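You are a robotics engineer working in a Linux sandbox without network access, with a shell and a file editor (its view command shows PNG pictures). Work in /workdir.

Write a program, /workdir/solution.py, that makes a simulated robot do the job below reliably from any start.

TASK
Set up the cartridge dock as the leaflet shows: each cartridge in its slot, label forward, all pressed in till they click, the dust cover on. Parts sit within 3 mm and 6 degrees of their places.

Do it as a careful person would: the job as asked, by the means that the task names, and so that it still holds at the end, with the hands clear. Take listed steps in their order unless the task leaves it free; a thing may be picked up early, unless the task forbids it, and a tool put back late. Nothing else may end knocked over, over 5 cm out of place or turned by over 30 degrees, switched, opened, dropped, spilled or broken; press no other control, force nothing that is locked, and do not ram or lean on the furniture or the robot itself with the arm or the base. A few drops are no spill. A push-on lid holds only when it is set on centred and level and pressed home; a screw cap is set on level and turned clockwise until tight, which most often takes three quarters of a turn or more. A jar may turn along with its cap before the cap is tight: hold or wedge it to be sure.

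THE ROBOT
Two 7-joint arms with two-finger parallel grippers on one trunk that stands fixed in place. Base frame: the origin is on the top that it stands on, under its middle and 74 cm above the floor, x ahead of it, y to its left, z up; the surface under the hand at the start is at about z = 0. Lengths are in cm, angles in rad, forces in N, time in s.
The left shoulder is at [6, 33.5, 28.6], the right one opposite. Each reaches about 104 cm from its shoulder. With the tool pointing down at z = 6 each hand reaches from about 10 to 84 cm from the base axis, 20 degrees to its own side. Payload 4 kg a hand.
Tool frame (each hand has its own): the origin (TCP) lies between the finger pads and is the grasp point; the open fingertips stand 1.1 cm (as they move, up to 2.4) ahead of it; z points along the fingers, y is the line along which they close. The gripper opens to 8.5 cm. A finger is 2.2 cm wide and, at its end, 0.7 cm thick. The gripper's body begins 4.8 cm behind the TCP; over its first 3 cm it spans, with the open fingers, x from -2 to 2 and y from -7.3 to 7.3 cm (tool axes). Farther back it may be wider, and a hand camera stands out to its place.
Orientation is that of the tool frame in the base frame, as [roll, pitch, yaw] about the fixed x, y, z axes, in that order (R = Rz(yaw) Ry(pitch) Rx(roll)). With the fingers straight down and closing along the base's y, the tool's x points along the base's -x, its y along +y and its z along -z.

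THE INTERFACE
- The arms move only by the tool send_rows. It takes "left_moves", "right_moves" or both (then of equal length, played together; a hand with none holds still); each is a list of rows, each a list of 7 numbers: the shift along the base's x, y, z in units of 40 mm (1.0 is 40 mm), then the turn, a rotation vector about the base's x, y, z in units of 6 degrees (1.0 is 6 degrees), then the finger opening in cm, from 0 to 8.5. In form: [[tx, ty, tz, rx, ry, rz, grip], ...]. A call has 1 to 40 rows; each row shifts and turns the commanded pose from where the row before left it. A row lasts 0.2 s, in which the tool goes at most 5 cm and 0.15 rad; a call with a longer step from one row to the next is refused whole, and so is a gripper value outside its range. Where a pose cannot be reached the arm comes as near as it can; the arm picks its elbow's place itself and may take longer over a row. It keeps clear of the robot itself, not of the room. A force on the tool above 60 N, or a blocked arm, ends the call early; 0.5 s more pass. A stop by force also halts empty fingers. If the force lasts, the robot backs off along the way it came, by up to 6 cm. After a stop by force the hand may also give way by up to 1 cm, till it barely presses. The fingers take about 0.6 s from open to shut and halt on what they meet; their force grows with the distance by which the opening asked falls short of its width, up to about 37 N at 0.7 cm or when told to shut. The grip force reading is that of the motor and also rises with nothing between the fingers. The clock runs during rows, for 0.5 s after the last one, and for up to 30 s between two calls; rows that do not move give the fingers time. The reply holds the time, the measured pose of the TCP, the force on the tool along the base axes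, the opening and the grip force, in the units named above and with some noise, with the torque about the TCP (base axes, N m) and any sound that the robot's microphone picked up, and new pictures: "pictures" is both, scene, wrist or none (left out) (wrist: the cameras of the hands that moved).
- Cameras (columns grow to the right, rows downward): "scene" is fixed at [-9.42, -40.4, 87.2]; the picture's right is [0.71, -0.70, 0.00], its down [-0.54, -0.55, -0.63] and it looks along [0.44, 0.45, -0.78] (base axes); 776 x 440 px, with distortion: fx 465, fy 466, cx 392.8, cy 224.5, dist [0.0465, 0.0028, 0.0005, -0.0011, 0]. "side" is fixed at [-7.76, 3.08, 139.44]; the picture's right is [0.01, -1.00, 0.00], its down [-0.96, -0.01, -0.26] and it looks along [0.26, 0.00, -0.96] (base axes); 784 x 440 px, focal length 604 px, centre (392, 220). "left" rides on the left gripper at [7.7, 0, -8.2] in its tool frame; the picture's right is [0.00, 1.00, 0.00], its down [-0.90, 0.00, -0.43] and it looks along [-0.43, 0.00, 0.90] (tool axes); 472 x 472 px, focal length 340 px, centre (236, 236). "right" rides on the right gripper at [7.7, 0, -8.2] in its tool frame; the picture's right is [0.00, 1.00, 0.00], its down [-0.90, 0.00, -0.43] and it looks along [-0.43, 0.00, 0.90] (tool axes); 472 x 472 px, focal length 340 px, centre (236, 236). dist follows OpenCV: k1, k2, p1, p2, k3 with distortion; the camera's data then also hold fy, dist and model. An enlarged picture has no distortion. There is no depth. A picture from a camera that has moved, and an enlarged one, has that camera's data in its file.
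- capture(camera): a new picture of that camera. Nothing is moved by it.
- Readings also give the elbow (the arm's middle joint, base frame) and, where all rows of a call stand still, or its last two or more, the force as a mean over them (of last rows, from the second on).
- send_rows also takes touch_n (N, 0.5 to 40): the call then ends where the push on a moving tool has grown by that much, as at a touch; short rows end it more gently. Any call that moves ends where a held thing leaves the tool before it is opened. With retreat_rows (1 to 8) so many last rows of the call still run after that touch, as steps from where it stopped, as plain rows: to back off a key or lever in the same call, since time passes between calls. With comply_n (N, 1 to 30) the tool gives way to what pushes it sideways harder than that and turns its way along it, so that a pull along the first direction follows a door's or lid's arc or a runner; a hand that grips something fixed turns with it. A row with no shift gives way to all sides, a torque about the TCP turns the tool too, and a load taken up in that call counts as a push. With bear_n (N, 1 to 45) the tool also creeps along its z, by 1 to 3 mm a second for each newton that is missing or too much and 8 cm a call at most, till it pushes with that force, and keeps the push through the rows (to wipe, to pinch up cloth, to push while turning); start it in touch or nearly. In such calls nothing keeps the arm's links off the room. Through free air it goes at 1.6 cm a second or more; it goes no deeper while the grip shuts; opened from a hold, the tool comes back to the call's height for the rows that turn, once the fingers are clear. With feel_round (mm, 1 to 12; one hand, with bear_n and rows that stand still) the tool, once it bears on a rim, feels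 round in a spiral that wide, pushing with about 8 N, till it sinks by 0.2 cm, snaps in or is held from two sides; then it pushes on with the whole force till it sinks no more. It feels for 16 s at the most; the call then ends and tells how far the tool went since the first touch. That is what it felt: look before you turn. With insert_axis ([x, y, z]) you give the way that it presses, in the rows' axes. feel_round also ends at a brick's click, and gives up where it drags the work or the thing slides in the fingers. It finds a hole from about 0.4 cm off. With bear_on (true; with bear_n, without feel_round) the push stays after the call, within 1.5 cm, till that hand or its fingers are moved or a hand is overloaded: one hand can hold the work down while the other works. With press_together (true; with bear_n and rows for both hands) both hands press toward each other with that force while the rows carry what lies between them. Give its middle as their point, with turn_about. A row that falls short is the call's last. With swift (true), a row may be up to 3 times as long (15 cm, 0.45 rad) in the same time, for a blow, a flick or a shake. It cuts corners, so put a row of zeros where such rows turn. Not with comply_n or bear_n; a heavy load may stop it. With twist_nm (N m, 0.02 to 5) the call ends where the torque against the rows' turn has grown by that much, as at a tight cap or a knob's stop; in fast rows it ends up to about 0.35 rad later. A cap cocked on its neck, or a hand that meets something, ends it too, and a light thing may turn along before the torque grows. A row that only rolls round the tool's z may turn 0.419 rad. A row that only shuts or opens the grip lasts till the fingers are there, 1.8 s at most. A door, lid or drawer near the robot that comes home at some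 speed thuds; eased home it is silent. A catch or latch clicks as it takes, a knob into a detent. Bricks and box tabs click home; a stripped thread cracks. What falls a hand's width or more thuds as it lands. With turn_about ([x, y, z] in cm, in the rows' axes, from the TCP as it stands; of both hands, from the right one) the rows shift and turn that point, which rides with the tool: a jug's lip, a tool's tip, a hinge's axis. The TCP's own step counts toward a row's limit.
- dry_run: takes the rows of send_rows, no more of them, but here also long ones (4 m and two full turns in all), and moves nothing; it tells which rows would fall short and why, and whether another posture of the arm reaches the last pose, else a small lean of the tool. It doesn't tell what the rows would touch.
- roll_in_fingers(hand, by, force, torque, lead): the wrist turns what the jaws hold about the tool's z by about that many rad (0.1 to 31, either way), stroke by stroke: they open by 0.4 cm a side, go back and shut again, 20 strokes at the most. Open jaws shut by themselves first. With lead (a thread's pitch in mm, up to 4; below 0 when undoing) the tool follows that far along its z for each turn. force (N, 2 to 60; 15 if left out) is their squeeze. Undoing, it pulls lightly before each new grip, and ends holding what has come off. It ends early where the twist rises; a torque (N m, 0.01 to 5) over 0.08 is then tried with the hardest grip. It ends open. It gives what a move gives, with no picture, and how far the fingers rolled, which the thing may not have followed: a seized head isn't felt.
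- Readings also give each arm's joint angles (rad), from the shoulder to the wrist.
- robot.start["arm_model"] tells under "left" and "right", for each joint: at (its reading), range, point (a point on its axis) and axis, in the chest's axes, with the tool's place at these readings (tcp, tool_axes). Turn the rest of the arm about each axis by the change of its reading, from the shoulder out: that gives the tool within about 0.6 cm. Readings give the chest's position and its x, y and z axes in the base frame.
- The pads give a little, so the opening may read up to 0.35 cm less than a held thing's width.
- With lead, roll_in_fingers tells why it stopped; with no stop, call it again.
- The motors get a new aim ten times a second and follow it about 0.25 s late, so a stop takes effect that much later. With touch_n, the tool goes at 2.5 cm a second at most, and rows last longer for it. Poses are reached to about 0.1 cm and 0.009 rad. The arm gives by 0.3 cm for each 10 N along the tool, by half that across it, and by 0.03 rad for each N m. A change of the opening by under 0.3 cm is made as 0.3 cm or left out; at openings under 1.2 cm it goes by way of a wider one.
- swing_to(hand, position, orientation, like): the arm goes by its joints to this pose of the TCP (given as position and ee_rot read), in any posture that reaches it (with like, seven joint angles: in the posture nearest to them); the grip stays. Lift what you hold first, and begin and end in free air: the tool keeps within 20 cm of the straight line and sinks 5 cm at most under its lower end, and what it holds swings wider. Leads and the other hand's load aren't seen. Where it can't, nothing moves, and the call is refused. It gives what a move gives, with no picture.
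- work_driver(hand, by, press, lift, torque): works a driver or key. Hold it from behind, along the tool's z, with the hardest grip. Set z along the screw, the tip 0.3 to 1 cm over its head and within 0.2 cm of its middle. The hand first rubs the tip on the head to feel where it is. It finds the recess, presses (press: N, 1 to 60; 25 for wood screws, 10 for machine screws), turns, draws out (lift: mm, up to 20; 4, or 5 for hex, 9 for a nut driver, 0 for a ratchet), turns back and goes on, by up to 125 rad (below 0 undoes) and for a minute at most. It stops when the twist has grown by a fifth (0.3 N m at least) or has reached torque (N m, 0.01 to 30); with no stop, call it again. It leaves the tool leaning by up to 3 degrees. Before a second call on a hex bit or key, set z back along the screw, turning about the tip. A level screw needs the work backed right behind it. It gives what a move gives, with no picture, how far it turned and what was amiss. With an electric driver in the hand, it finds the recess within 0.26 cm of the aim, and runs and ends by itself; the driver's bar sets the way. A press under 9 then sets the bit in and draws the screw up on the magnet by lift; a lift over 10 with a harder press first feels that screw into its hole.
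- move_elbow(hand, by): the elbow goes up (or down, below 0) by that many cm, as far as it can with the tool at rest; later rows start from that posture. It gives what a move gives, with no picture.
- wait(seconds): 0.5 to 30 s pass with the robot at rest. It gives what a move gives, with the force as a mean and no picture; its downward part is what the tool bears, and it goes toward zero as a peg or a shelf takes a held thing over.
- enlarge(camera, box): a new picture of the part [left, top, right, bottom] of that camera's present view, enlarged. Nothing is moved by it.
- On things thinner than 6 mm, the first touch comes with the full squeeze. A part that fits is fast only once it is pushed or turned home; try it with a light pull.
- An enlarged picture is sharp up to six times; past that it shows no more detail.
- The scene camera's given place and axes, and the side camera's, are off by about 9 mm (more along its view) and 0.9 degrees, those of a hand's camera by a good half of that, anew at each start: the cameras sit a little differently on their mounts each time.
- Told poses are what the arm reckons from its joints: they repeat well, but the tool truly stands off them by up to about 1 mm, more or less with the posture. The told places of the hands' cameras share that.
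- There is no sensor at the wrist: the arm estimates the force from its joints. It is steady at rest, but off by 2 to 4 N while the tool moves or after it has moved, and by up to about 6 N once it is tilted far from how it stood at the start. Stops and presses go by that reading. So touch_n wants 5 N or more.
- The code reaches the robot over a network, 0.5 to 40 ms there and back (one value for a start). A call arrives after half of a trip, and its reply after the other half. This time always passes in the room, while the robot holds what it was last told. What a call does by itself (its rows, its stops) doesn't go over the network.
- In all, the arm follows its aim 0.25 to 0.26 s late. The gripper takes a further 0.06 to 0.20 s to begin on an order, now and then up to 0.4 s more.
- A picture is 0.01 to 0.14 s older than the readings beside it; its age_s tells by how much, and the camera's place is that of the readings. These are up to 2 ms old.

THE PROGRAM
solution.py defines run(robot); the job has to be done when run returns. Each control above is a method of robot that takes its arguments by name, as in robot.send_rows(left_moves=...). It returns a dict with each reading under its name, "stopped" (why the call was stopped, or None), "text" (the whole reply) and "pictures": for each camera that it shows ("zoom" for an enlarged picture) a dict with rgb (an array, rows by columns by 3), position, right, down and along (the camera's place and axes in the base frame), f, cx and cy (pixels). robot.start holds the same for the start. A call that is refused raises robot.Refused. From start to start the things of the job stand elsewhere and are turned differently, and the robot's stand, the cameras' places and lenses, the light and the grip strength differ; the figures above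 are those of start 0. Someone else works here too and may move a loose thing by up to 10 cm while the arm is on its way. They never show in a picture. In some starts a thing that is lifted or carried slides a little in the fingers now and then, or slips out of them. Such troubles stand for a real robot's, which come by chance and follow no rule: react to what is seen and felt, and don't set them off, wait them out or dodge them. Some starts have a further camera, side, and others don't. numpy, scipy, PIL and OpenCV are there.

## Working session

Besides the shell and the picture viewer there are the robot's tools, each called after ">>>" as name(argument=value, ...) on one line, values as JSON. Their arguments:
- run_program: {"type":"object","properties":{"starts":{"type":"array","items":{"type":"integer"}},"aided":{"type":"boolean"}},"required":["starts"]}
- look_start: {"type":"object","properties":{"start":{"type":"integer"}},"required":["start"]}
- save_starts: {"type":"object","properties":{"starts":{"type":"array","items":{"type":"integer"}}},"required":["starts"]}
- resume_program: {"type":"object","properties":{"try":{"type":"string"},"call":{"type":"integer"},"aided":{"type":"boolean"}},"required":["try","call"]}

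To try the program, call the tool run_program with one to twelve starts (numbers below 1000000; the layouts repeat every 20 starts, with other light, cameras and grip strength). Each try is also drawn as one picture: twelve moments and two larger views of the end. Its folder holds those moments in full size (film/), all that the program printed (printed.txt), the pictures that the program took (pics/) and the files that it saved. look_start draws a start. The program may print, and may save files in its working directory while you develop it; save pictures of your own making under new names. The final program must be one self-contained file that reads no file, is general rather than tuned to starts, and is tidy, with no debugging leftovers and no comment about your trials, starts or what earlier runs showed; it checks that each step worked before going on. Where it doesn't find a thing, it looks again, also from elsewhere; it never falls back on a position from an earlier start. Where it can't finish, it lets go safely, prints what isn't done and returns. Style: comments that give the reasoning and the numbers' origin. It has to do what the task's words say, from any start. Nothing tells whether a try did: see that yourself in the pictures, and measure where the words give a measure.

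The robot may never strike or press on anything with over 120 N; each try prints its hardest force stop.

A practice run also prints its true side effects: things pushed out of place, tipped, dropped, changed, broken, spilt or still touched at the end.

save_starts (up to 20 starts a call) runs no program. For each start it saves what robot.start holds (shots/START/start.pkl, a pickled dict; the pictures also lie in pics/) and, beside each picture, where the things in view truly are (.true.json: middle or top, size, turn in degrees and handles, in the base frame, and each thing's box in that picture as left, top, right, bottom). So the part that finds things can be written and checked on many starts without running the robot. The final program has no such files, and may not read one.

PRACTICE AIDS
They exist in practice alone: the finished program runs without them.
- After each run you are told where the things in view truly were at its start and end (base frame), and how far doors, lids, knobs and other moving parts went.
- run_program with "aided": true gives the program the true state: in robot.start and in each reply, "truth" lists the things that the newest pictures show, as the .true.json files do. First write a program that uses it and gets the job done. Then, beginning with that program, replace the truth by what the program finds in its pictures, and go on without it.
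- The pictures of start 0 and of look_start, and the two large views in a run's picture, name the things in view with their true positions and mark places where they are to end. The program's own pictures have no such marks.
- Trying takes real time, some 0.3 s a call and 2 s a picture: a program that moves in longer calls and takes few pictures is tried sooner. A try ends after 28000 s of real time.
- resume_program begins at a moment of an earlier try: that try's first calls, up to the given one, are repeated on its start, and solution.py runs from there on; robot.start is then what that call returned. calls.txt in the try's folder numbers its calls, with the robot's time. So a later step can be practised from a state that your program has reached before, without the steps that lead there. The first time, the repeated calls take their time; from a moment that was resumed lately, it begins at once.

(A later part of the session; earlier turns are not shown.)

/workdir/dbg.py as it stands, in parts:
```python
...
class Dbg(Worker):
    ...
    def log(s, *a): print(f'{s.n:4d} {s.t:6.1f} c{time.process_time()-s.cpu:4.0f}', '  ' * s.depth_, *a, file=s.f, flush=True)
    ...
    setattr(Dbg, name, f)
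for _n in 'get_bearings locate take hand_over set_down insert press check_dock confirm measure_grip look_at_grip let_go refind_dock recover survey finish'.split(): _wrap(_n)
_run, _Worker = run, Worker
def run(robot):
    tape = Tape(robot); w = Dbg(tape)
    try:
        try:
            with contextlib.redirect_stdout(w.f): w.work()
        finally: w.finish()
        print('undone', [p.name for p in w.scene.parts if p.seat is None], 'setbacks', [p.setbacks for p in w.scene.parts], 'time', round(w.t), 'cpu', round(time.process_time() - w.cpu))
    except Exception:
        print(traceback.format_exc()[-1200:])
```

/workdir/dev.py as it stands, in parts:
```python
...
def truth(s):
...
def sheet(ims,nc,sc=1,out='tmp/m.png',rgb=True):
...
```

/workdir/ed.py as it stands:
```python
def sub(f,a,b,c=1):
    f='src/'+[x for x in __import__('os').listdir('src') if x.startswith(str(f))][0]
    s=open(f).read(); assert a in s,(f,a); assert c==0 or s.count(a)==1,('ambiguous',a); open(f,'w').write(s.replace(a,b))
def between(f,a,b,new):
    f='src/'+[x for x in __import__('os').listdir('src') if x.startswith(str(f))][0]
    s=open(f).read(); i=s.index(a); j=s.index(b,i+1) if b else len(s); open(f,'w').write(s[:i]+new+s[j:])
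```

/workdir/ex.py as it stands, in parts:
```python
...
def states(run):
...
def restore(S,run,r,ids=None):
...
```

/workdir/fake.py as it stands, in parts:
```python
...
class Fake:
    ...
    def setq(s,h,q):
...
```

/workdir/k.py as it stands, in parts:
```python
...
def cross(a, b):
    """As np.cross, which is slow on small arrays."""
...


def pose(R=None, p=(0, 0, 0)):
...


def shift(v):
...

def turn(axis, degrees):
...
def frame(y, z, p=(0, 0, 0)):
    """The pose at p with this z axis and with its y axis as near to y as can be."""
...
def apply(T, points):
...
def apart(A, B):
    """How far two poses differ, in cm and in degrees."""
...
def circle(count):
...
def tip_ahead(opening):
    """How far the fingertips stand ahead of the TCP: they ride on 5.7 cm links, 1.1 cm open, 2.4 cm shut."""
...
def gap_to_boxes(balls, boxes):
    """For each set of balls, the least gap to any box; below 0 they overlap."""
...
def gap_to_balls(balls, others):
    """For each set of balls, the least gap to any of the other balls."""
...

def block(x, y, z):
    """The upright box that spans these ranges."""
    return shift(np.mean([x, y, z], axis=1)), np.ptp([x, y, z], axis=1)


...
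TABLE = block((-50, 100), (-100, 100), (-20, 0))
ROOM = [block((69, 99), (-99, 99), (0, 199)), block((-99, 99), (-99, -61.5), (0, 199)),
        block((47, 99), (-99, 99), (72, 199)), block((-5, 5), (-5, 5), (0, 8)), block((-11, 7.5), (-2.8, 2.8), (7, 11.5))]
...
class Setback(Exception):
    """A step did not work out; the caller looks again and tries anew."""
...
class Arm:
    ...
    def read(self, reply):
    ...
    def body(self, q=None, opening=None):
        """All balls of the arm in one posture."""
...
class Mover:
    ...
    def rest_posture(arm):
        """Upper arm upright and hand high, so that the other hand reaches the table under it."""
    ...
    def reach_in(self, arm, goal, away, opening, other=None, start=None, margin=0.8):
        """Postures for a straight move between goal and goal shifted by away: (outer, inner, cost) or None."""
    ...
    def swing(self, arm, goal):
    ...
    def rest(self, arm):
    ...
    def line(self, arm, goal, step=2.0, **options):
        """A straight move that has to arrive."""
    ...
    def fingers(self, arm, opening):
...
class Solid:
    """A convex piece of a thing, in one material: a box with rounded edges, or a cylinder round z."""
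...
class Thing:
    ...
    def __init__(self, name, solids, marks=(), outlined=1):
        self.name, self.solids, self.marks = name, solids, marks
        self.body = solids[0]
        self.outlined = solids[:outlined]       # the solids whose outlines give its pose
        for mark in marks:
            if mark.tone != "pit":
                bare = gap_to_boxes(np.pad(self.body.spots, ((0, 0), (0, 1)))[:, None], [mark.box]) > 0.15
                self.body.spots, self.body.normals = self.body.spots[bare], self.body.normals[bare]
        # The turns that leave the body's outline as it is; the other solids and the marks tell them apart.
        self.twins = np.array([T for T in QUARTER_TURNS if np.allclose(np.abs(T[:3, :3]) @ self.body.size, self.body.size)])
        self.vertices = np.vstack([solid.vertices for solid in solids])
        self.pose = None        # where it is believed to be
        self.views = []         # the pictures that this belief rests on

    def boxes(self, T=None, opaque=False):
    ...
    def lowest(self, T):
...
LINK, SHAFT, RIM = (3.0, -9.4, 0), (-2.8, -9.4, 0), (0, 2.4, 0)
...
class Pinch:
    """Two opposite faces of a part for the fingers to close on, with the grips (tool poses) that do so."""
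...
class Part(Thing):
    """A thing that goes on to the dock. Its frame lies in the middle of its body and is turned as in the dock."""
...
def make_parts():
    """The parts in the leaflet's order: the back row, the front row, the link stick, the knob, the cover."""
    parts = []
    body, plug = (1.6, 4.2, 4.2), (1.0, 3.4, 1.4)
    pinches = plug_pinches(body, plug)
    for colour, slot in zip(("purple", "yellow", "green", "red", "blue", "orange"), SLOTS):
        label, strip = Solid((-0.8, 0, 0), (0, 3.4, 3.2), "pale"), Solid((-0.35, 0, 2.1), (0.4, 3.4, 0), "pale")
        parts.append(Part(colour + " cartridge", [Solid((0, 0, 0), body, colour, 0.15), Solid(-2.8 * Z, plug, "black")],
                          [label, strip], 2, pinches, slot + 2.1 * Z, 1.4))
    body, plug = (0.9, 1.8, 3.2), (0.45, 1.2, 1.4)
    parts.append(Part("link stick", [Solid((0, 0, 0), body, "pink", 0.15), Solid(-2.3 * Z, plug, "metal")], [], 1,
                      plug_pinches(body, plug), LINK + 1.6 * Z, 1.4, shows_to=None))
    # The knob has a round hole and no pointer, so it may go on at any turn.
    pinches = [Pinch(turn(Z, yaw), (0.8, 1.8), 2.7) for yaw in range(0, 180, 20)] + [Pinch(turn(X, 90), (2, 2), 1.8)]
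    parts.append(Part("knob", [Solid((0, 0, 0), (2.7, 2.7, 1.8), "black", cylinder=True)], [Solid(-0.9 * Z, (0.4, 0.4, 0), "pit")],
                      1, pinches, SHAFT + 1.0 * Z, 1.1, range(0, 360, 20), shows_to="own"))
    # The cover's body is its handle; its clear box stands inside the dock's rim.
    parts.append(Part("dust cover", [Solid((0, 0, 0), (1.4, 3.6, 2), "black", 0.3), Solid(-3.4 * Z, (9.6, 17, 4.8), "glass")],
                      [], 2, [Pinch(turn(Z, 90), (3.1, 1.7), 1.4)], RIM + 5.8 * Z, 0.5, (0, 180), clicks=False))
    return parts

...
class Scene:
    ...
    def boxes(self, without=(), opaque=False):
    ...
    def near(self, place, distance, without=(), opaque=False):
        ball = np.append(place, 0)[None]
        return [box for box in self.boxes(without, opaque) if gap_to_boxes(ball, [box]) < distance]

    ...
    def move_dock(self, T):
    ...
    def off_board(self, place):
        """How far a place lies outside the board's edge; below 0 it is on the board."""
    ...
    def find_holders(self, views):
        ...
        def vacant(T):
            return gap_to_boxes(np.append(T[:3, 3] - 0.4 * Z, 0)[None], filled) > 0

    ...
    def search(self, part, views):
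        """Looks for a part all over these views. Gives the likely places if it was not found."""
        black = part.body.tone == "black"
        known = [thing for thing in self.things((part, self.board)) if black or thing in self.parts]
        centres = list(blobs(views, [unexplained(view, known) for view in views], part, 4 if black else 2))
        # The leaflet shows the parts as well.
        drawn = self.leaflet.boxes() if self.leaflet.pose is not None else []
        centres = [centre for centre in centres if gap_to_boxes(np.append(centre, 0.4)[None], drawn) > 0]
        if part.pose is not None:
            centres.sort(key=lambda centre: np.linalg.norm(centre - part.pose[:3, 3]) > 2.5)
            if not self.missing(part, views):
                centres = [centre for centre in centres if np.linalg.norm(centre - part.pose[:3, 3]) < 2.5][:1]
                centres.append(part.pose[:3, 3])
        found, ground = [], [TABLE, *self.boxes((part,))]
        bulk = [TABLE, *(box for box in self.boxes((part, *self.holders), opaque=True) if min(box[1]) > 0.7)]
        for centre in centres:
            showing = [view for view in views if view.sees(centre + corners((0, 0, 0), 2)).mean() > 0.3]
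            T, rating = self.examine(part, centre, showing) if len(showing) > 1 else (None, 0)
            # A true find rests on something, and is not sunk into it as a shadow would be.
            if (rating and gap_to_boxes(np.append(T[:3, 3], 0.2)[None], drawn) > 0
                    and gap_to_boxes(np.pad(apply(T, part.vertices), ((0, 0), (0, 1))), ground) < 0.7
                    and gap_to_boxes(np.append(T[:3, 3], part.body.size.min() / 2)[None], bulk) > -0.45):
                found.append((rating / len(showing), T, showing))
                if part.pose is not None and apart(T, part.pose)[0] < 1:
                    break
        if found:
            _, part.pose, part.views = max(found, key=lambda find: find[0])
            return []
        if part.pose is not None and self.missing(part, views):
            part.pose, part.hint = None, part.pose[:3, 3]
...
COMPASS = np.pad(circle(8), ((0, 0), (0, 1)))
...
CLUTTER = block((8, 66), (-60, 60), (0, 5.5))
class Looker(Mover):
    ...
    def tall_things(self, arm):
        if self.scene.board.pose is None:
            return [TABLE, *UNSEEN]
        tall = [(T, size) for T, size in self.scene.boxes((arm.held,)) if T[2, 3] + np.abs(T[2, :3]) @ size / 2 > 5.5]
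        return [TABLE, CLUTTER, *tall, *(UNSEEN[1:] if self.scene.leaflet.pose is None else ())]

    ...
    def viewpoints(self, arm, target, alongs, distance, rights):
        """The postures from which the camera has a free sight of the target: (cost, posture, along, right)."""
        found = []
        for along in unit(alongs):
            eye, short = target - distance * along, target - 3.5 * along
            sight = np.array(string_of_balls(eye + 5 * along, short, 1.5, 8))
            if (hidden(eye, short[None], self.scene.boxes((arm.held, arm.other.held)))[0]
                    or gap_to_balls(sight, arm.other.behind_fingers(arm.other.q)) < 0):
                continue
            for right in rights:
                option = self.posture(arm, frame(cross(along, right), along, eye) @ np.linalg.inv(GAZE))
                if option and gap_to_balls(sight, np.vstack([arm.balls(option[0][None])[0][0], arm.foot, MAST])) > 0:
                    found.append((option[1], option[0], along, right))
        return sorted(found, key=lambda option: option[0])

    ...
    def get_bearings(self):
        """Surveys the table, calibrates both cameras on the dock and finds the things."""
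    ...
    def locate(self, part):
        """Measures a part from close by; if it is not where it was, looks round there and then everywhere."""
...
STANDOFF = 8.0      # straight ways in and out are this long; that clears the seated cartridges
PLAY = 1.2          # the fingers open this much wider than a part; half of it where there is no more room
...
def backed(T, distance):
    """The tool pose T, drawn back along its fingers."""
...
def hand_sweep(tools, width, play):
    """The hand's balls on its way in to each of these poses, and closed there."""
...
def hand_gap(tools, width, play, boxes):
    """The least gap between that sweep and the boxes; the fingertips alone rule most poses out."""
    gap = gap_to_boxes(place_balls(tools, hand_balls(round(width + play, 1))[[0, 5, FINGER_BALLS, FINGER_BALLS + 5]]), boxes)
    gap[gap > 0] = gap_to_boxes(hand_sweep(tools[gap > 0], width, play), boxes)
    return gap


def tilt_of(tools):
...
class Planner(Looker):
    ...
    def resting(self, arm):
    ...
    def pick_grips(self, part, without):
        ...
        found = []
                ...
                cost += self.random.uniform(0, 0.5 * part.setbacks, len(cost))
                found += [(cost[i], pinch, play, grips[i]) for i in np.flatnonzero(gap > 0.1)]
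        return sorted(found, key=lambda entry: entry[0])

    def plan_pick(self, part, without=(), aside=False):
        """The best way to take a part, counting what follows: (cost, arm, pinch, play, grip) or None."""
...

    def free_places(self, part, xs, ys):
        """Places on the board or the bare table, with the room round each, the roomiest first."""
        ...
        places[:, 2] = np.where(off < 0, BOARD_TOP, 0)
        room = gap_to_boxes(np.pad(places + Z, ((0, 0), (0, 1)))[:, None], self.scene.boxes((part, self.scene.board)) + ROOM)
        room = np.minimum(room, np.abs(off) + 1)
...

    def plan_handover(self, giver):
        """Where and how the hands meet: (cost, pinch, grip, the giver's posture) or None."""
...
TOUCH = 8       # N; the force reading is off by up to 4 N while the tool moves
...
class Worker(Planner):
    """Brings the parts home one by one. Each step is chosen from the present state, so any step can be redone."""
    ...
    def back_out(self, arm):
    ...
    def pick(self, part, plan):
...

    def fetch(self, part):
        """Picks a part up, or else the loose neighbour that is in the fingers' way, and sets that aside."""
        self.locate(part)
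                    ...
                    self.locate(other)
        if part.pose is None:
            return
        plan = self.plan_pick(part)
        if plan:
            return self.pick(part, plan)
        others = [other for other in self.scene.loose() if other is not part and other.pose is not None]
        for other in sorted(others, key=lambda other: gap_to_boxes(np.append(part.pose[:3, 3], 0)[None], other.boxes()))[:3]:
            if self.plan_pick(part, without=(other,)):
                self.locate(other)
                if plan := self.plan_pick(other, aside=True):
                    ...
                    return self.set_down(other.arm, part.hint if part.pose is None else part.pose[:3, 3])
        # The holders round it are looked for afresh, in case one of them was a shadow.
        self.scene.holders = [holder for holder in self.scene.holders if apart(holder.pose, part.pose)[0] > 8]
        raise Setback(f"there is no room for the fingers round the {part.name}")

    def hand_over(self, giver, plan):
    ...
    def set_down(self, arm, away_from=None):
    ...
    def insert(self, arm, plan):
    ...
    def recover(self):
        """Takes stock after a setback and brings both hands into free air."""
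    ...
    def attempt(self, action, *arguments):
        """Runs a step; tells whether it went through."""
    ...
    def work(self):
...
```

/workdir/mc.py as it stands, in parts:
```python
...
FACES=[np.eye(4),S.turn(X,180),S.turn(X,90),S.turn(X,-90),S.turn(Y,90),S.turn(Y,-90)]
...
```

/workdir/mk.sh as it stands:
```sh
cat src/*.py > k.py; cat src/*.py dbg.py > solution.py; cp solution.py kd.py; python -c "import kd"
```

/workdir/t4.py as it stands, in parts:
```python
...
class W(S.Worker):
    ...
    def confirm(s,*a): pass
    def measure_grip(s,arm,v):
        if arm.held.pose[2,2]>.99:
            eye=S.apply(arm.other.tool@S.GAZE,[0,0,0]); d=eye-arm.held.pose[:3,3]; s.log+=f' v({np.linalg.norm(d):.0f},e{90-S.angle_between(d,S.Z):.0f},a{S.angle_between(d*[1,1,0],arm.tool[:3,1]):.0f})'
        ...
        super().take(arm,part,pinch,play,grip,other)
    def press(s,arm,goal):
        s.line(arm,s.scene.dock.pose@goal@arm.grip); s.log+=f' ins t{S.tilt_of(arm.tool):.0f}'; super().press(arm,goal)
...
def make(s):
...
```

```bash
cd /workdir && python - <<'EOF'
from dev import *
import matplotlib
EOF
python - <<'EOF'
import sys; sys.path.insert(0,'/workdir')
from dev import *
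rows={}
for s in range(20):
    T=truth(s); y0=T['cartridge dock']['centre'][1]
    for n,t in T.items():
        if n in('cartridge dock','dock leaflet','blue project board'): continue
        c=t['centre']; rows.setdefault(n,[]).append((c[0],c[1]-y0,c[2],min(np.hypot(c[0]-6,c[1]-33.5),np.hypot(c[0]-6,c[1]+33.5)),t.get('tilt',0)))
for n,r in rows.items():
    r=np.array(r); print(f'{n:14s} n{len(r)} x {r[:,0].min():.0f}..{r[:,0].max():.0f} y-y0 {r[:,1].min():.0f}..{r[:,1].max():.0f} feet',np.sort(r[:,3])[:4].round(1),'tilts',np.sort(r[:,4]).astype(int).tolist())
EOF
```

```text
dust cover     n20 x 31..47 y-y0 22..32 feet [25.  28.9 33.4 33.9] tilts [0, 0, 0, 0, 0, 0, 0, 0, 0, 0, 0, 0, 0, 0, 0, 0, 0, 0, 4, 5]
purple         n20 x 14..26 y-y0 -24..27 feet [12.9 13.2 15.6 16.3] tilts [0, 76, 81, 85, 88, 90, 90, 90, 90, 90, 90, 90, 90, 90, 90, 90, 90, 90, 98, 101]
yellow         n20 x 26..39 y-y0 -29..-9 feet [24.4 24.5 26.6 26.7] tilts [0, 90, 90, 90, 90, 90, 90, 90, 90, 90, 90, 90, 90, 90, 90, 90, 90, 90, 90, 90]
green          n20 x 27..50 y-y0 15..30 feet [20.9 22.4 22.5 22.8] tilts [0, 0, 73, 76, 90, 90, 90, 90, 90, 90, 90, 90, 90, 90, 90, 90, 90, 90, 90, 90]
red            n20 x 14..27 y-y0 -28..26 feet [15.7 17.  17.1 17.7] tilts [0, 0, 76, 90, 90, 90, 90, 90, 90, 90, 90, 90, 90, 90, 90, 90, 90, 97, 102, 103]
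blue           n20 x 12..27 y-y0 -3..29 feet [ 9.2 10.8 11.7 13.3] tilts [0, 0, 79, 84, 90, 90, 90, 90, 90, 90, 90, 90, 90, 90, 90, 90, 90, 97, 102, 104]
orange         n20 x 12..25 y-y0 -34..14 feet [14.5 14.6 17.9 19.6] tilts [0, 0, 0, 73, 76, 86, 90, 90, 90, 90, 90, 90, 90, 90, 90, 90, 90, 90, 90, 95]
link stick     n20 x 22..22 y-y0 0..0 feet [30.1 30.1 30.1 30.1] tilts [0, 0, 0, 0, 0, 0, 0, 0, 0, 0, 0, 0, 0, 0, 0, 0, 0, 0, 0, 0]
selector knob  n20 x 11..23 y-y0 -38..-27 feet [ 9.5 10.3 11.5 11.9] tilts [0, 0, 0, 0, 0, 0, 0, 0, 0, 0, 0, 0, 0, 0, 24, 26, 27, 28, 30, 31]Traceback (most recent call last):
  File "<stdin>", line 2, in <module>
ModuleNotFoundError: No module named 'matplotlib'
```

```bash
cd /workdir && export OMP_NUM_THREADS=1 OPENBLAS_NUM_THREADS=1; sed -i 's/def measure_grip(s,arm,v):/def measure_grip(s,arm,v,**k):/; s/def press(s,arm,goal):/def press(s,arm,goal,**k):/' t4.py; sed -i "s/        if arm.held.pose\[2,2\]>.99:/        if 0:/" t4.py; cat > mf.py <<'EOF'
from mc import *
def setup2(seed):
    rng=np.random.default_rng(seed); w=make(seed%20); sc=w.scene; k=[7,4][seed%2]; p=sc.parts[k]
    for o in sc.parts[:k]: o.seat=o.goals[0]
    sc.move_dock(sc.dock.pose)
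    for a in w.arms: w.robot.setq(a.name,w.rest_posture(a)); a.read(w.robot.o)
    while True:
        f=0 if k==7 else rng.choice([4,5]); r=rng.uniform(7,11); a=rng.uniform(-1,1); xy=np.array([6+r*np.cos(a),(33.5+r*np.sin(a))*(-1 if k==7 else 1)])
        z=.9*(sc.off_board([*xy,0])<2)
        T=S.shift([*xy,z-p.lowest(FACES[f])])@S.turn(Z,rng.uniform(0,360))@FACES[f]
        pts=np.pad(S.apply(T,p.vertices),((0,0),(0,1)))
        if S.gap_to_boxes(pts,sc.boxes((p,))+S.ROOM)>-0.02: p.pose=T; return w,p,r,a
def two(seed):
    w,p,r,a=setup2(seed); plan=w.plan_pick(p,aside=True)
    return p.name[:3],round(r,1),round(np.degrees(a)),plan and (plan[1].name[0],round(plan[0],1),round(float(S.tilt_of(p.pose@plan[4]))))
if __name__=='__main__':
    with mp.Pool(2) as P: R=P.map(two,range(100),1)
    for n in('kno','blu'): print(n,' '.join(f"{r}/{a}:{'%s%.0f'%(x[0],x[1]) if x else 'NONE'}" for m,r,a,x in sorted(R,key=lambda r:r[:3]) if m==n))
EOF
time timeout 500 python mf.py
```

```text
kno 7.0/43:r8 7.5/-28:l7 7.6/8:r6 7.7/-12:r6 7.8/23:r6 7.9/-8:r6 7.9/2:r6 8.0/-23:r6 8.0/33:r6 8.0/51:r8 8.1/-4:r6 8.2/44:r7 8.3/-54:r6 8.3/-11:r5 8.3/56:r7 8.5/-34:l6 8.5/21:r6 8.5/26:r6 8.6/11:r6 8.6/25:r6 8.7/48:r6 8.9/-29:l6 8.9/40:r6 9.0/-30:l6 9.2/-18:l6 9.3/-8:r4 9.4/-49:l5 9.4/28:l5 9.5/-37:l6 9.5/-26:l5 9.5/9:l5 9.9/-55:l5 9.9/-55:l5 9.9/22:l5 9.9/27:l5 9.9/46:r6 10.1/-7:l5 10.1/38:r6 10.2/56:r5 10.3/-16:l5 10.4/-57:l4 10.4/44:r6 10.6/-48:l4 10.6/2:l5 10.7/22:l5 10.8/-33:l4 10.8/1:l5 10.8/3:l5 10.8/40:l5 11.0/41:r5
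blu 7.0/-32:NONE 7.2/-55:l7 7.2/15:NONE 7.3/20:NONE 7.3/48:NONE 7.5/2:NONE 7.6/19:NONE 7.8/-52:NONE 7.8/47:l7 7.9/-54:l7 7.9/-13:l8 7.9/35:l7 8.1/12:NONE 8.2/-28:r11 8.3/-43:r7 8.5/33:NONE 8.7/2:r6 8.8/50:l10 8.9/-4:r5 8.9/39:NONE 9.0/2:NONE 9.0/12:l6 9.0/32:NONE 9.1/-14:r8 9.1/42:NONE 9.2/-54:l8 9.2/-42:NONE 9.2/-5:r7 9.3/1:r6 9.3/47:l7 9.4/-12:r9 9.4/24:l7 9.6/-49:l10 9.6/-43:r9 9.9/-19:r6 10.0/-4:l7 10.1/-38:r7 10.1/20:l5 10.1/26:l5 10.2/2:l8 10.3/-44:r6 10.3/-18:r6 10.4/-17:r7 10.4/36:l7 10.5/-32:r8 10.6/32:l6 10.6/37:l6 10.7/-31:r5 10.7/-26:r5 11.0/-35:r5
real	0m27.055s
user	0m52.393s
sys	0m0.856s
```

```bash
cd /workdir && export OMP_NUM_THREADS=1 OPENBLAS_NUM_THREADS=1; cat > tmp/e3.py <<'EOF'
from ed import *
sub(30,'''def block(x, y, z):''','''def top_of(box):
    T, size = box
    return T[2, 3] + np.abs(T[2, :3]) @ size / 2


def as_balls(points, radius=0.0):
    points = np.atleast_2d(points)
    return np.concatenate([points, np.full(points.shape[:-1] + (1,), radius)], axis=-1)


def block(x, y, z):''')
sub(70,'''        tall = [(T, size) for T, size in self.scene.boxes((arm.held,)) if T[2, 3] + np.abs(T[2, :3]) @ size / 2 > 5.5]
''','''        tall = [box for box in self.scene.boxes((arm.held,)) if top_of(box) > top_of(CLUTTER)]
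''')
sub(45,"gap_to_boxes(np.pad(self.body.spots, ((0, 0), (0, 1)))[:, None], [mark.box])","gap_to_boxes(as_balls(self.body.spots[:, None]), [mark.box])")
sub(60,'''        ball = np.append(place, 0)[None]
        return [box for box in self.boxes(without, opaque) if gap_to_boxes(ball, [box]) < distance]''','''        return [box for box in self.boxes(without, opaque) if gap_to_boxes(as_balls(place), [box]) < distance]''')
sub(60,"np.append(T[:3, 3] - 0.4 * Z, 0)[None]","as_balls(T[:3, 3] - 0.4 * Z)")
sub(60,"np.append(centre, 0.4)[None]","as_balls(centre, 0.4)")
sub(60,"np.append(T[:3, 3], 0.2)[None]","as_balls(T[:3, 3], 0.2)")
sub(60,"np.pad(apply(T, part.vertices), ((0, 0), (0, 1)))","as_balls(apply(T, part.vertices))")
sub(60,"np.append(T[:3, 3], part.body.size.min() / 2)[None]","as_balls(T[:3, 3], part.body.size.min() / 2)")
sub(80,"np.pad(places + Z, ((0, 0), (0, 1)))[:, None]","as_balls(places[:, None] + Z)")
sub(90,"np.append(part.pose[:3, 3], 0)[None]","as_balls(part.pose[:3, 3])")
sub(80,'''    def free_places(self, part, xs, ys):''','''    def plan_nudge(self, part):
        """A push with the shut fingers that brings a part into the open: (arm, posture, tool pose, push) or None."""
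        centre, points = apply(part.pose, part.middle), apply(part.pose, part.vertices)
        bottom, top = points[:, 2].min(), points[:, 2].max()
        around = [TABLE, *self.scene.near(centre, 22, (part,))]
        walls = ROOM + [box for box in around if top_of(box) > centre[2] - 0.5 and top_of(box) > bottom + 0.3]
        feet = np.vstack([arm.foot for arm in self.arms])
        alongs = [-Z] + [lean * way - Z for lean in (0.35, 0.7) for way in COMPASS]
        options = []
        for way, length in itertools.product(np.pad(circle(12), ((0, 0), (0, 1))), (3, 6)):
            path = as_balls(np.vstack([points + step * way for step in range(1, length + 1)]))
            if min(gap_to_boxes(path, walls), gap_to_balls(path, feet) + 0.5) < 0:
                continue
            end = as_balls(centre + length * way)
            room = min(gap_to_boxes(end, walls), gap_to_balls(end, feet) - 1, 6)
            # The fingertips come down 1.5 cm behind the part, and push it low so that it doesn't tip.
            start = centre + (((points - centre) @ way).min() - 1.5) * way
            tools = np.array([backed(frame(across, along, (*start[:2], z)), tip_ahead(0))
                              for z in np.arange(bottom + 0.45, top - 0.3, 0.45)[:4] for along in alongs
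                              for across in (way, -way, cross(way, Z), cross(Z, way))])
            tools = tools[hand_gap(tools, 0, 0, around + part.boxes()) > 0.1]
            for step in range(1, length + 2):
                tools = tools[hand_gap(shift(step * way) @ tools, 0, 0, around) > 0.1]
            cost = tilt_of(tools) / 30 + tools[:, 2, 3] - 2 * room + self.random.uniform(0, 1 + part.setbacks / 2, len(tools))
            options += [(c, tool, (length + 1) * way) for c, tool in zip(cost, tools)]
        for (_, tool, push), arm in itertools.product(sorted(options, key=lambda option: option[0])[:400], self.arms):
            way = self.reach_in(arm, tool, -STANDOFF * tool[:3, 2], 0, self.resting(arm.other))
            across = way and self.reach_in(arm, tool, push, 0, self.resting(arm.other), way[1])
            if across and np.abs(across[1] - way[1]).max() < 0.3:
                return arm, way[0], tool, push
        return None

    def free_places(self, part, xs, ys):''')
sub(90,'''    def fetch(self, part):
        """Picks a part up, or else the loose neighbour that is in the fingers' way, and sets that aside."""''','''    def nudge(self, part, plan):
        arm, q, tool, push = plan
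        self.rest(arm.other)
        self.swing(arm, q)
        self.fingers(arm, 0)
        arm.way_out = arm.tool
        self.line(arm, tool, step=0.5, touch_n=TOUCH)
        part.pose, part.hint = None, part.pose[:3, 3] + push
        self.rows(arm, shift(push) @ tool, step=0.4, touch_n=TOUCH)
        arm.way_out = backed(arm.tool, STANDOFF)
        self.back_out(arm)

    def fetch(self, part):
        """Picks a part up. If there is no room for that, sets a loose neighbour aside or pushes the part free."""''')
sub(90,'''        # The holders round it are looked for afresh, in case one of them was a shadow.
        self.scene.holders = [holder for holder in self.scene.holders if apart(holder.pose, part.pose)[0] > 8]
        raise Setback(f"there is no room for the fingers round the {part.name}")
''','''        if part.pose is None:
            return
        plan = self.plan_nudge(part)
        # The holders round it are looked for afresh, in case one of them was a shadow.
        self.scene.holders = [holder for holder in self.scene.holders if apart(holder.pose, part.pose)[0] > 8]
        if plan:
            self.nudge(part, plan)
        raise Setback(f"there was no room for the fingers round the {part.name}")
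''')
EOF
PYTHONPATH=. python tmp/e3.py && sed -i "s/recover survey finish'/recover survey finish nudge'/" dbg.py && sh mk.sh; cat > mn.py <<'EOF'
from mf import *
def three(a):
    kind,seed=a
    w,p,*_=(setup2 if kind else setup)(seed); t0=time.time(); o=f'{kind} {seed} {p.name[:3]} {p.pose[:3,3].round(1)}'
    for i in range(4):
        if w.plan_pick(p,aside=True): return o+' OK' if i else None
        n=w.plan_nudge(p); p.setbacks+=1
        if not n: return o+f' NO NUDGE {time.time()-t0:.0f}s'
        p.pose=S.shift(n[3]*(1-1/np.linalg.norm(n[3])))@p.pose; o+=f' {n[0].name[0]} t{S.tilt_of(n[2]):.0f} {n[3][:2].round(1)} {time.time()-t0:.0f}s'
    return o+' STUCK'
if __name__=='__main__':
    with mp.Pool(2) as P: R=P.map(three,[(1,s) for s in range(1,100,2)]+[(0,s) for s in (32,104,115,124,135,224,237)],1)
    print('\n'.join(r for r in R if r))
EOF
time timeout 550 python mn.py
```

```text
1 9 blu [14.  35.2  0.8] l t35 [0. 7.] 1s OK
1 25 blu [11.9 29.7  0.8] NO NUDGE 0s
1 29 blu [15.  33.8  1.7] l t35 [0. 7.] 1s OK
1 31 blu [12.8 36.   0.8] NO NUDGE 0s
1 39 blu [12.8 27.4  0.8] l t35 [-3.5 -6.1] 1s OK
1 45 blu [13.7 38.3  0.8] l t35 [0. 7.] 0s OK
1 57 blu [12.9 39.1  0.8] l t35 [0. 7.] 1s OK
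1 67 blu [13.5 33.7  0.8] l t35 [0. 7.] 1s OK
1 69 blu [12.8 39.6  0.8] l t35 [-0. -4.] 2s NO NUDGE 3s
1 71 blu [10.8 27.3  0.8] l t35 [-3.5 -6.1] 1s OK
1 75 blu [13.2 36.   0.8] NO NUDGE 1s
1 77 blu [13.1 38.2  0.8] l t35 [0. 7.] 1s OK
1 79 blu [10.8 39.   0.8] NO NUDGE 3s
1 83 blu [12.9 35.3  0.8] l t35 [0. 7.] 1s OK
0 32 kno [ 11.5 -28.9   1.4] l t35 [-3.5  6.1] 2s OK
0 104 lin [35.9 -2.   4.8] l t0 [0. 4.] 0s l t0 [0. 4.] 0s l t0 [0. 4.] 0s l t0 [0. 4.] 0s STUCK
0 115 lin [37.8  8.1  5.9] NO NUDGE 0s
0 124 kno [ 12.8 -30.    1.4] r t35 [0. 7.] 1s OK
0 135 blu [14.2 36.1  0.8] l t35 [0. 7.] 0s OK
0 224 kno [ 11.9 -31.2   0.9] NO NUDGE 4s
0 237 lin [39.8 10.9  5.9] NO NUDGE 1s
real	0m20.946s
user	0m38.070s
sys	0m0.527s
```

```bash
cd /workdir && export OMP_NUM_THREADS=1 OPENBLAS_NUM_THREADS=1; cat > tmp/e4.py <<'EOF'
from ed import *
sub(80,'''    gap[gap > 0] = gap_to_boxes(hand_sweep(tools[gap > 0], width, play), boxes)
''','''    gap[gap > -0.3] = gap_to_boxes(hand_sweep(tools[gap > -0.3], width, play), boxes)
''')
sub(80,'''        found = []
        for pinch in part.pinches:
            grips = pinch.grips[tilt_of(part.pose @ pinch.grips) < 62]''','''        # The hand's model is a little too stout, so after some setbacks even a slight overlap is worth a gentle try.
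        least, found = np.interp(part.setbacks, (2, 7), (0.1, -0.25)), []
        for pinch in part.pinches:
            grips = pinch.grips[tilt_of(part.pose @ pinch.grips) < 62]''')
sub(80,"np.flatnonzero(gap > 0.1)]","np.flatnonzero(gap > least)]")
EOF
PYTHONPATH=. python tmp/e4.py; sh mk.sh; cat > d17.py <<'EOF'
from ex import *
import k as S, time
run='019_start65'; ims=[]
rs=[r for r in states(run)['recs'] if r['kind']=='review' and r['n']>834]
for r in rs:
    w,V,P=restore(S,run,r); p=P['dust cover']; t=r['truth']['dust cover']; print(r['n'],len(V),r['target'],t['centre'],t['tilt'],t['yaw'],p.pose if p.pose is None else p.pose[:3,3])
    if len(V)==3:
        for v in V: ims.append(v.rgb)
sheet(ims[:9],3,.7)
EOF
python d17.py
```

```text
855 3 [38.619 21.074  2.   ] [47.9, 18.0, 4.1] 157 -91.0 None
865 3 [48.8 17.3  1.4] [47.9, 18.0, 4.1] 157 -91.0 None
874 3 [40.4 15.2  4.9] [47.9, 18.0, 4.1] 157 -91.0 None
883 3 [42.5 12.4 11.2] [47.9, 18.0, 4.1] 157 -91.0 None
890 2 [36.2  5.4  2.8] [47.9, 18.0, 4.1] 157 -91.0 None
898 2 [35.5 10.3  4.2] [47.9, 18.0, 4.1] 157 -91.0 None
```

View /workdir/tmp/m.png

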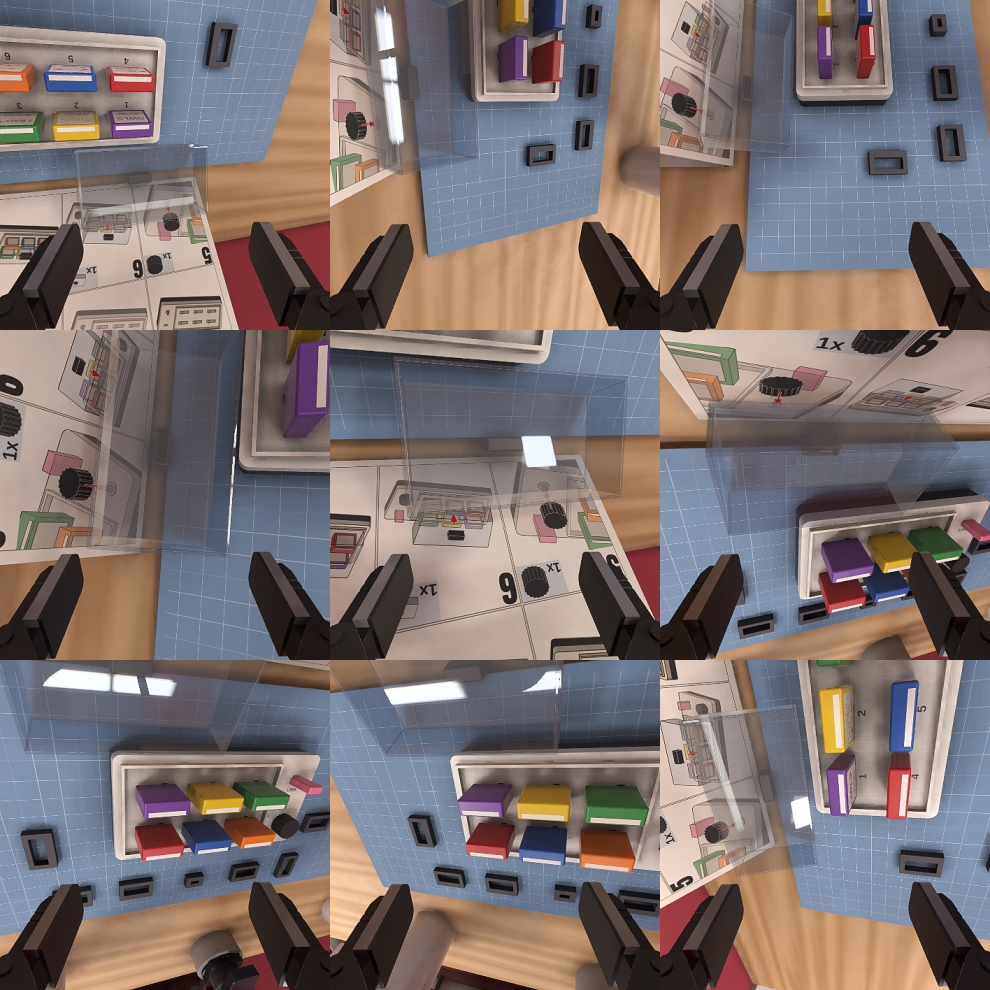

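```bash
cd /workdir && export OMP_NUM_THREADS=1 OPENBLAS_NUM_THREADS=1; cat > tmp/e5.py <<'EOF'
from ed import *
sub(45,'''    parts.append(Part("dust cover", [Solid((0, 0, 0), (1.4, 3.6, 2), "black", 0.3), Solid(-3.4 * Z, (9.6, 17, 4.8), "glass")],
                      [], 2, [Pinch(turn(Z, 90), (3.1, 1.7), 1.4)], RIM + 5.8 * Z, 0.5, (0, 180), clicks=False))
''','''    solids = [Solid((0, 0, 0), (1.4, 3.6, 2), "black", 0.3), Solid(-3.4 * Z, (9.6, 17, 4.8), "glass")]
    pinches = [Pinch(turn(Z, 90), (3.1, 1.7), 1.4), Pinch(np.eye(4), (0.9, 1.7), 3.6, cost=5)]
    parts.append(Part("dust cover", solids, [], 2, pinches, RIM + 5.8 * Z, 0.5, (0, 180), clicks=False))
''')
s=open('dbg.py').read()
s=s.replace("_run, _Worker = run, Worker",'''SCEN = 1
def staged(s):
    s.get_bearings(); sc = s.scene
    def until(p, stop=lambda: False):
        while p.seat is None and p.setbacks < 6 and not stop():
            if not s.attempt(s.step, p): p.setbacks += 1
    for p in (sc.parts[0], sc.parts[4]):
        s.plan_pick = lambda q, **k: None if q.setbacks == 0 else Worker.plan_pick(s, q, **k)
        until(p); del s.plan_pick
    p = sc.knob; s.log('STAGE knob')
    s.locate(p); p.pose = p.pose @ turn(X, 180); plan = s.plan_pick(p); s.log('plan', plan and plan[0])
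    try:
        s.pick(p, plan); s.hand_over(p.arm, s.plan_handover(p.arm)); s.set_down(p.arm)
    except (Setback, TypeError) as e: s.log('STAGE failed', e); s.recover()
    s.log('STAGED'); until(p)
    p = sc.cover; s.log('STAGE cover'); until(p, lambda: p.arm); arm = p.arm; s.rest(arm.other)
    face = turn(Y, 90 if s.rng.random() < .5 else -90); ways = []
    for place, room in s.free_places(p, range(26, 44, 2), range(24, 44, 2))[:12]:
        for f in (turn(Y, 90), turn(Y, -90)):
            for yaw in range(0, 360, 30):
                T = shift(place + (0.4 - p.lowest(f)) * Z) @ turn(Z, yaw) @ f @ shift(-p.middle * [0, 0, 1]); tool = T @ arm.grip
                if hand_gap(tool[None], 1.4, PLAY, [TABLE, *sc.boxes((p,))])[0] > 0 and (w := s.reach_in(arm, tool, STANDOFF * Z, arm.gap, s.resting(arm.other))): ways.append((w[2], T, w[0]))
        if ways: break
    if ways:
        s.plan_set_down = lambda *a: min(ways, key=lambda w: w[0])[1:]; s.attempt(s.set_down, arm); del s.plan_set_down
        p.hint, p.pose = p.pose[:3, 3], None
    s.log('STAGED', len(ways)); until(p); s.attempt(s.check_dock)
_run, _Worker = run, Worker''').replace("w.work()\n        finally","staged(w) if SCEN else w.work()\n        finally")
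open('dbg.py','w').write(s)
EOF
PYTHONPATH=. python tmp/e5.py; sh mk.sh; tail -14 dbg.py; (NP=1 nohup nice python mc.py full 300 400 > tmp/mcfull.txt 2>&1 &)
```

```text
    if ways:
        s.plan_set_down = lambda *a: min(ways, key=lambda w: w[0])[1:]; s.attempt(s.set_down, arm); del s.plan_set_down
        p.hint, p.pose = p.pose[:3, 3], None
    s.log('STAGED', len(ways)); until(p); s.attempt(s.check_dock)
_run, _Worker = run, Worker
def run(robot):
    tape = Tape(robot); w = Dbg(tape)
    try:
        try:
            with contextlib.redirect_stdout(w.f): staged(w) if SCEN else w.work()
        finally: w.finish()
        print('undone', [p.name for p in w.scene.parts if p.seat is None], 'setbacks', [p.setbacks for p in w.scene.parts], 'time', round(w.t), 'cpu', round(time.process_time() - w.cpu))
    except Exception:
        print(traceback.format_exc()[-1200:])
```

>>> run_program(starts=[70,72,73,76], aided=true)

```text
start 70: the program ran to its end; ended at 813 s after 445 calls; force stops 0; side effects: none; picture: runs/021_start70/film.png
truly, at the start (base frame, cm): dust cover middle [41.0, 30.5, 4.3], turned -90.0 degrees; purple design cartridge middle [14.0, -4.6, 1.2], turned 13.0 degrees; yellow design cartridge middle [30.6, -17.4, 1.7], turned 105.0 degrees; green design cartridge middle [29.3, 35.9, 1.7], turned -10.0 degrees; red design cartridge middle [15.6, -9.9, 1.5], turned -76.0 degrees; blue design cartridge middle [15.2, 33.7, 1.4], turned 28.0 degrees; orange design cartridge middle [22.6, 4.3, 1.7], turned 89.0 degrees; link stick middle [22.0, 8.0, 3.2], turned -90.0 degrees; selector knob middle [14.1, -28.6, 0.9], turned 159.0 degrees; dock leaflet middle [59.5, 8.0, 13.3], turned -90.0 degrees; cartridge dock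 middle [36.0, 8.0, 3.2], turned -90.0 degrees; blue project board middle [32.5, 8.0, 1.0], turned -90.0 degrees
truly, at the end (base frame, cm): dust cover middle [35.9, 10.4, 7.7], turned -90.0 degrees; purple design cartridge middle [38.3, 15.8, 5.7], turned -90.0 degrees; yellow design cartridge middle [30.6, -17.4, 1.7], turned 105.0 degrees; green design cartridge middle [29.3, 35.9, 1.7], turned -10.0 degrees; red design cartridge middle [15.6, -9.9, 1.5], turned -77.0 degrees; blue design cartridge middle [33.7, 10.5, 5.7], turned -91.0 degrees; orange design cartridge middle [22.6, 4.3, 1.7], turned 89.0 degrees; link stick middle [22.0, 8.0, 3.2], turned -90.0 degrees; selector knob middle [33.1, -1.3, 5.3], turned -103.0 degrees
undone ['yellow cartridge', 'green cartridge', 'red cartridge', 'orange cartridge', 'link stick'] setbacks [1, 0, 0, 0, 2, 0, 0, 0, 0] time 813 cpu 93

start 72: the program ran to its end; ended at 815 s after 441 calls; force stops 0; side effects: none; picture: runs/021_start72/film.png
truly, at the start (base frame, cm): dust cover middle [39.4, 31.9, 4.3], turned -88.0 degrees; purple design cartridge middle [23.0, 26.1, 1.7], turned 58.0 degrees; yellow design cartridge middle [30.9, -23.8, 1.7], turned -58.0 degrees; green design cartridge middle [30.0, 18.6, 1.7], turned 90.0 degrees; red design cartridge middle [26.7, -6.4, 1.7], turned -84.0 degrees; blue design cartridge middle [12.7, 23.9, 0.8], turned -87.0 degrees; orange design cartridge middle [15.4, -8.4, 1.4], turned 164.0 degrees; link stick middle [22.0, 3.0, 3.2], turned -90.0 degrees; selector knob middle [19.8, -24.6, 1.8], turned -132.0 degrees; dock leaflet middle [59.5, 3.0, 13.3], turned -90.0 degrees; cartridge dock middle [36.0, 3.0, 3.2], turned -90.0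 degrees; blue project board middle [32.5, 3.0, 1.0], turned -90.0 degrees
truly, at the end (base frame, cm): dust cover middle [36.0, 5.3, 7.7], turned -90.0 degrees; purple design cartridge middle [38.3, 10.8, 5.7], turned -90.0 degrees; yellow design cartridge middle [31.0, -23.8, 1.7], turned -58.0 degrees; green design cartridge middle [30.0, 18.6, 1.7], turned 90.0 degrees; red design cartridge middle [26.7, -6.4, 1.7], turned -84.0 degrees; blue design cartridge middle [33.7, 5.4, 5.7], turned -91.0 degrees; orange design cartridge middle [15.4, -8.4, 1.4], turned 165.0 degrees; link stick middle [22.0, 3.0, 3.2], turned -90.0 degrees; selector knob middle [33.1, -6.4, 5.3], turned -166.0 degrees
undone ['yellow cartridge', 'green cartridge', 'red cartridge', 'orange cartridge', 'link stick'] setbacks [1, 0, 0, 0, 1, 0, 0, 0, 1] time 815 cpu 124

start 73: the program ran to its end; ended at 860 s after 467 calls; force stops 0; side effects: none; picture: runs/021_start73/film.png
truly, at the start (base frame, cm): dust cover middle [41.0, 25.5, 4.3], turned -90.0 degrees; purple design cartridge middle [13.8, -1.9, 1.1], turned 101.0 degrees; yellow design cartridge middle [27.6, -6.4, 1.7], turned -5.0 degrees; green design cartridge middle [31.2, 28.8, 1.7], turned -177.0 degrees; red design cartridge middle [25.2, 28.5, 1.7], turned 166.0 degrees; blue design cartridge middle [19.4, 0.2, 1.7], turned 35.0 degrees; orange design cartridge middle [25.0, -25.2, 1.7], turned -114.0 degrees; link stick middle [22.0, 3.0, 3.2], turned -90.0 degrees; selector knob middle [22.9, -33.5, 0.9], turned 68.0 degrees; dock leaflet middle [60.1, 4.7, 13.3], turned -91.0 degrees; cartridge dock middle [36.0, 3.0, 3.2], turned -90.0 degrees; blue project board middle [32.5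, 3.0, 1.0], turned -90.0 degrees
truly, at the end (base frame, cm): dust cover middle [36.0, 5.4, 7.7], turned -90.0 degrees; purple design cartridge middle [38.3, 10.9, 5.8], turned -90.0 degrees; yellow design cartridge middle [27.6, -6.4, 1.7], turned -5.0 degrees; green design cartridge middle [31.2, 28.8, 1.7], turned -177.0 degrees; red design cartridge middle [25.2, 28.5, 1.7], turned 165.0 degrees; blue design cartridge middle [33.6, 5.4, 5.7], turned -90.0 degrees; orange design cartridge middle [25.0, -25.2, 1.7], turned -114.0 degrees; link stick middle [22.0, 3.0, 3.2], turned -90.0 degrees; selector knob middle [33.2, -6.4, 5.3], turned 7.0 degrees
undone ['yellow cartridge', 'green cartridge', 'red cartridge', 'orange cartridge', 'link stick'] setbacks [1, 0, 0, 0, 1, 0, 0, 0, 0] time 860 cpu 123

start 76: the program ran to its end; ended at 812 s after 425 calls; force stops 0; side effects: none; picture: runs/021_start76/film.png
truly, at the start (base frame, cm): dust cover middle [41.4, 23.3, 4.3], turned -93.0 degrees; purple design cartridge middle [14.0, 16.5, 1.3], turned 149.0 degrees; yellow design cartridge middle [34.2, -31.3, 1.7], turned -126.0 degrees; green design cartridge middle [30.5, 28.1, 1.7], turned 105.0 degrees; red design cartridge middle [18.3, 13.3, 1.7], turned 3.0 degrees; blue design cartridge middle [15.3, 22.0, 1.5], turned -140.0 degrees; orange design cartridge middle [14.5, -21.7, 1.3], turned -65.0 degrees; link stick middle [22.0, -2.0, 3.2], turned -90.0 degrees; selector knob middle [21.6, -31.9, 1.8], turned -176.0 degrees; dock leaflet middle [59.5, -2.0, 13.3], turned -90.0 degrees; cartridge dock middle [36.0, -2.0, 3.2], turned -90.0 degrees; blue project board middle [32.5, -2.0, 1.0], turned -90.0 degrees
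truly, at the end (base frame, cm): dust cover middle [36.1, 0.5, 7.7], turned -90.0 degrees; purple design cartridge middle [38.3, 5.8, 5.7], turned -90.0 degrees; yellow design cartridge middle [34.2, -31.3, 1.7], turned -126.0 degrees; green design cartridge middle [30.5, 28.1, 1.7], turned 105.0 degrees; red design cartridge middle [18.3, 13.3, 1.7], turned 3.0 degrees; blue design cartridge middle [33.7, 0.4, 5.7], turned -90.0 degrees; orange design cartridge middle [14.4, -21.7, 1.3], turned -65.0 degrees; link stick middle [22.0, -2.0, 3.2], turned -90.0 degrees; selector knob middle [33.2, -11.4, 5.3], turned -138.0 degrees
undone ['yellow cartridge', 'green cartridge', 'red cartridge', 'orange cartridge', 'link stick'] setbacks [1, 0, 0, 0, 1, 0, 0, 0, 0] time 812 cpu 111
```

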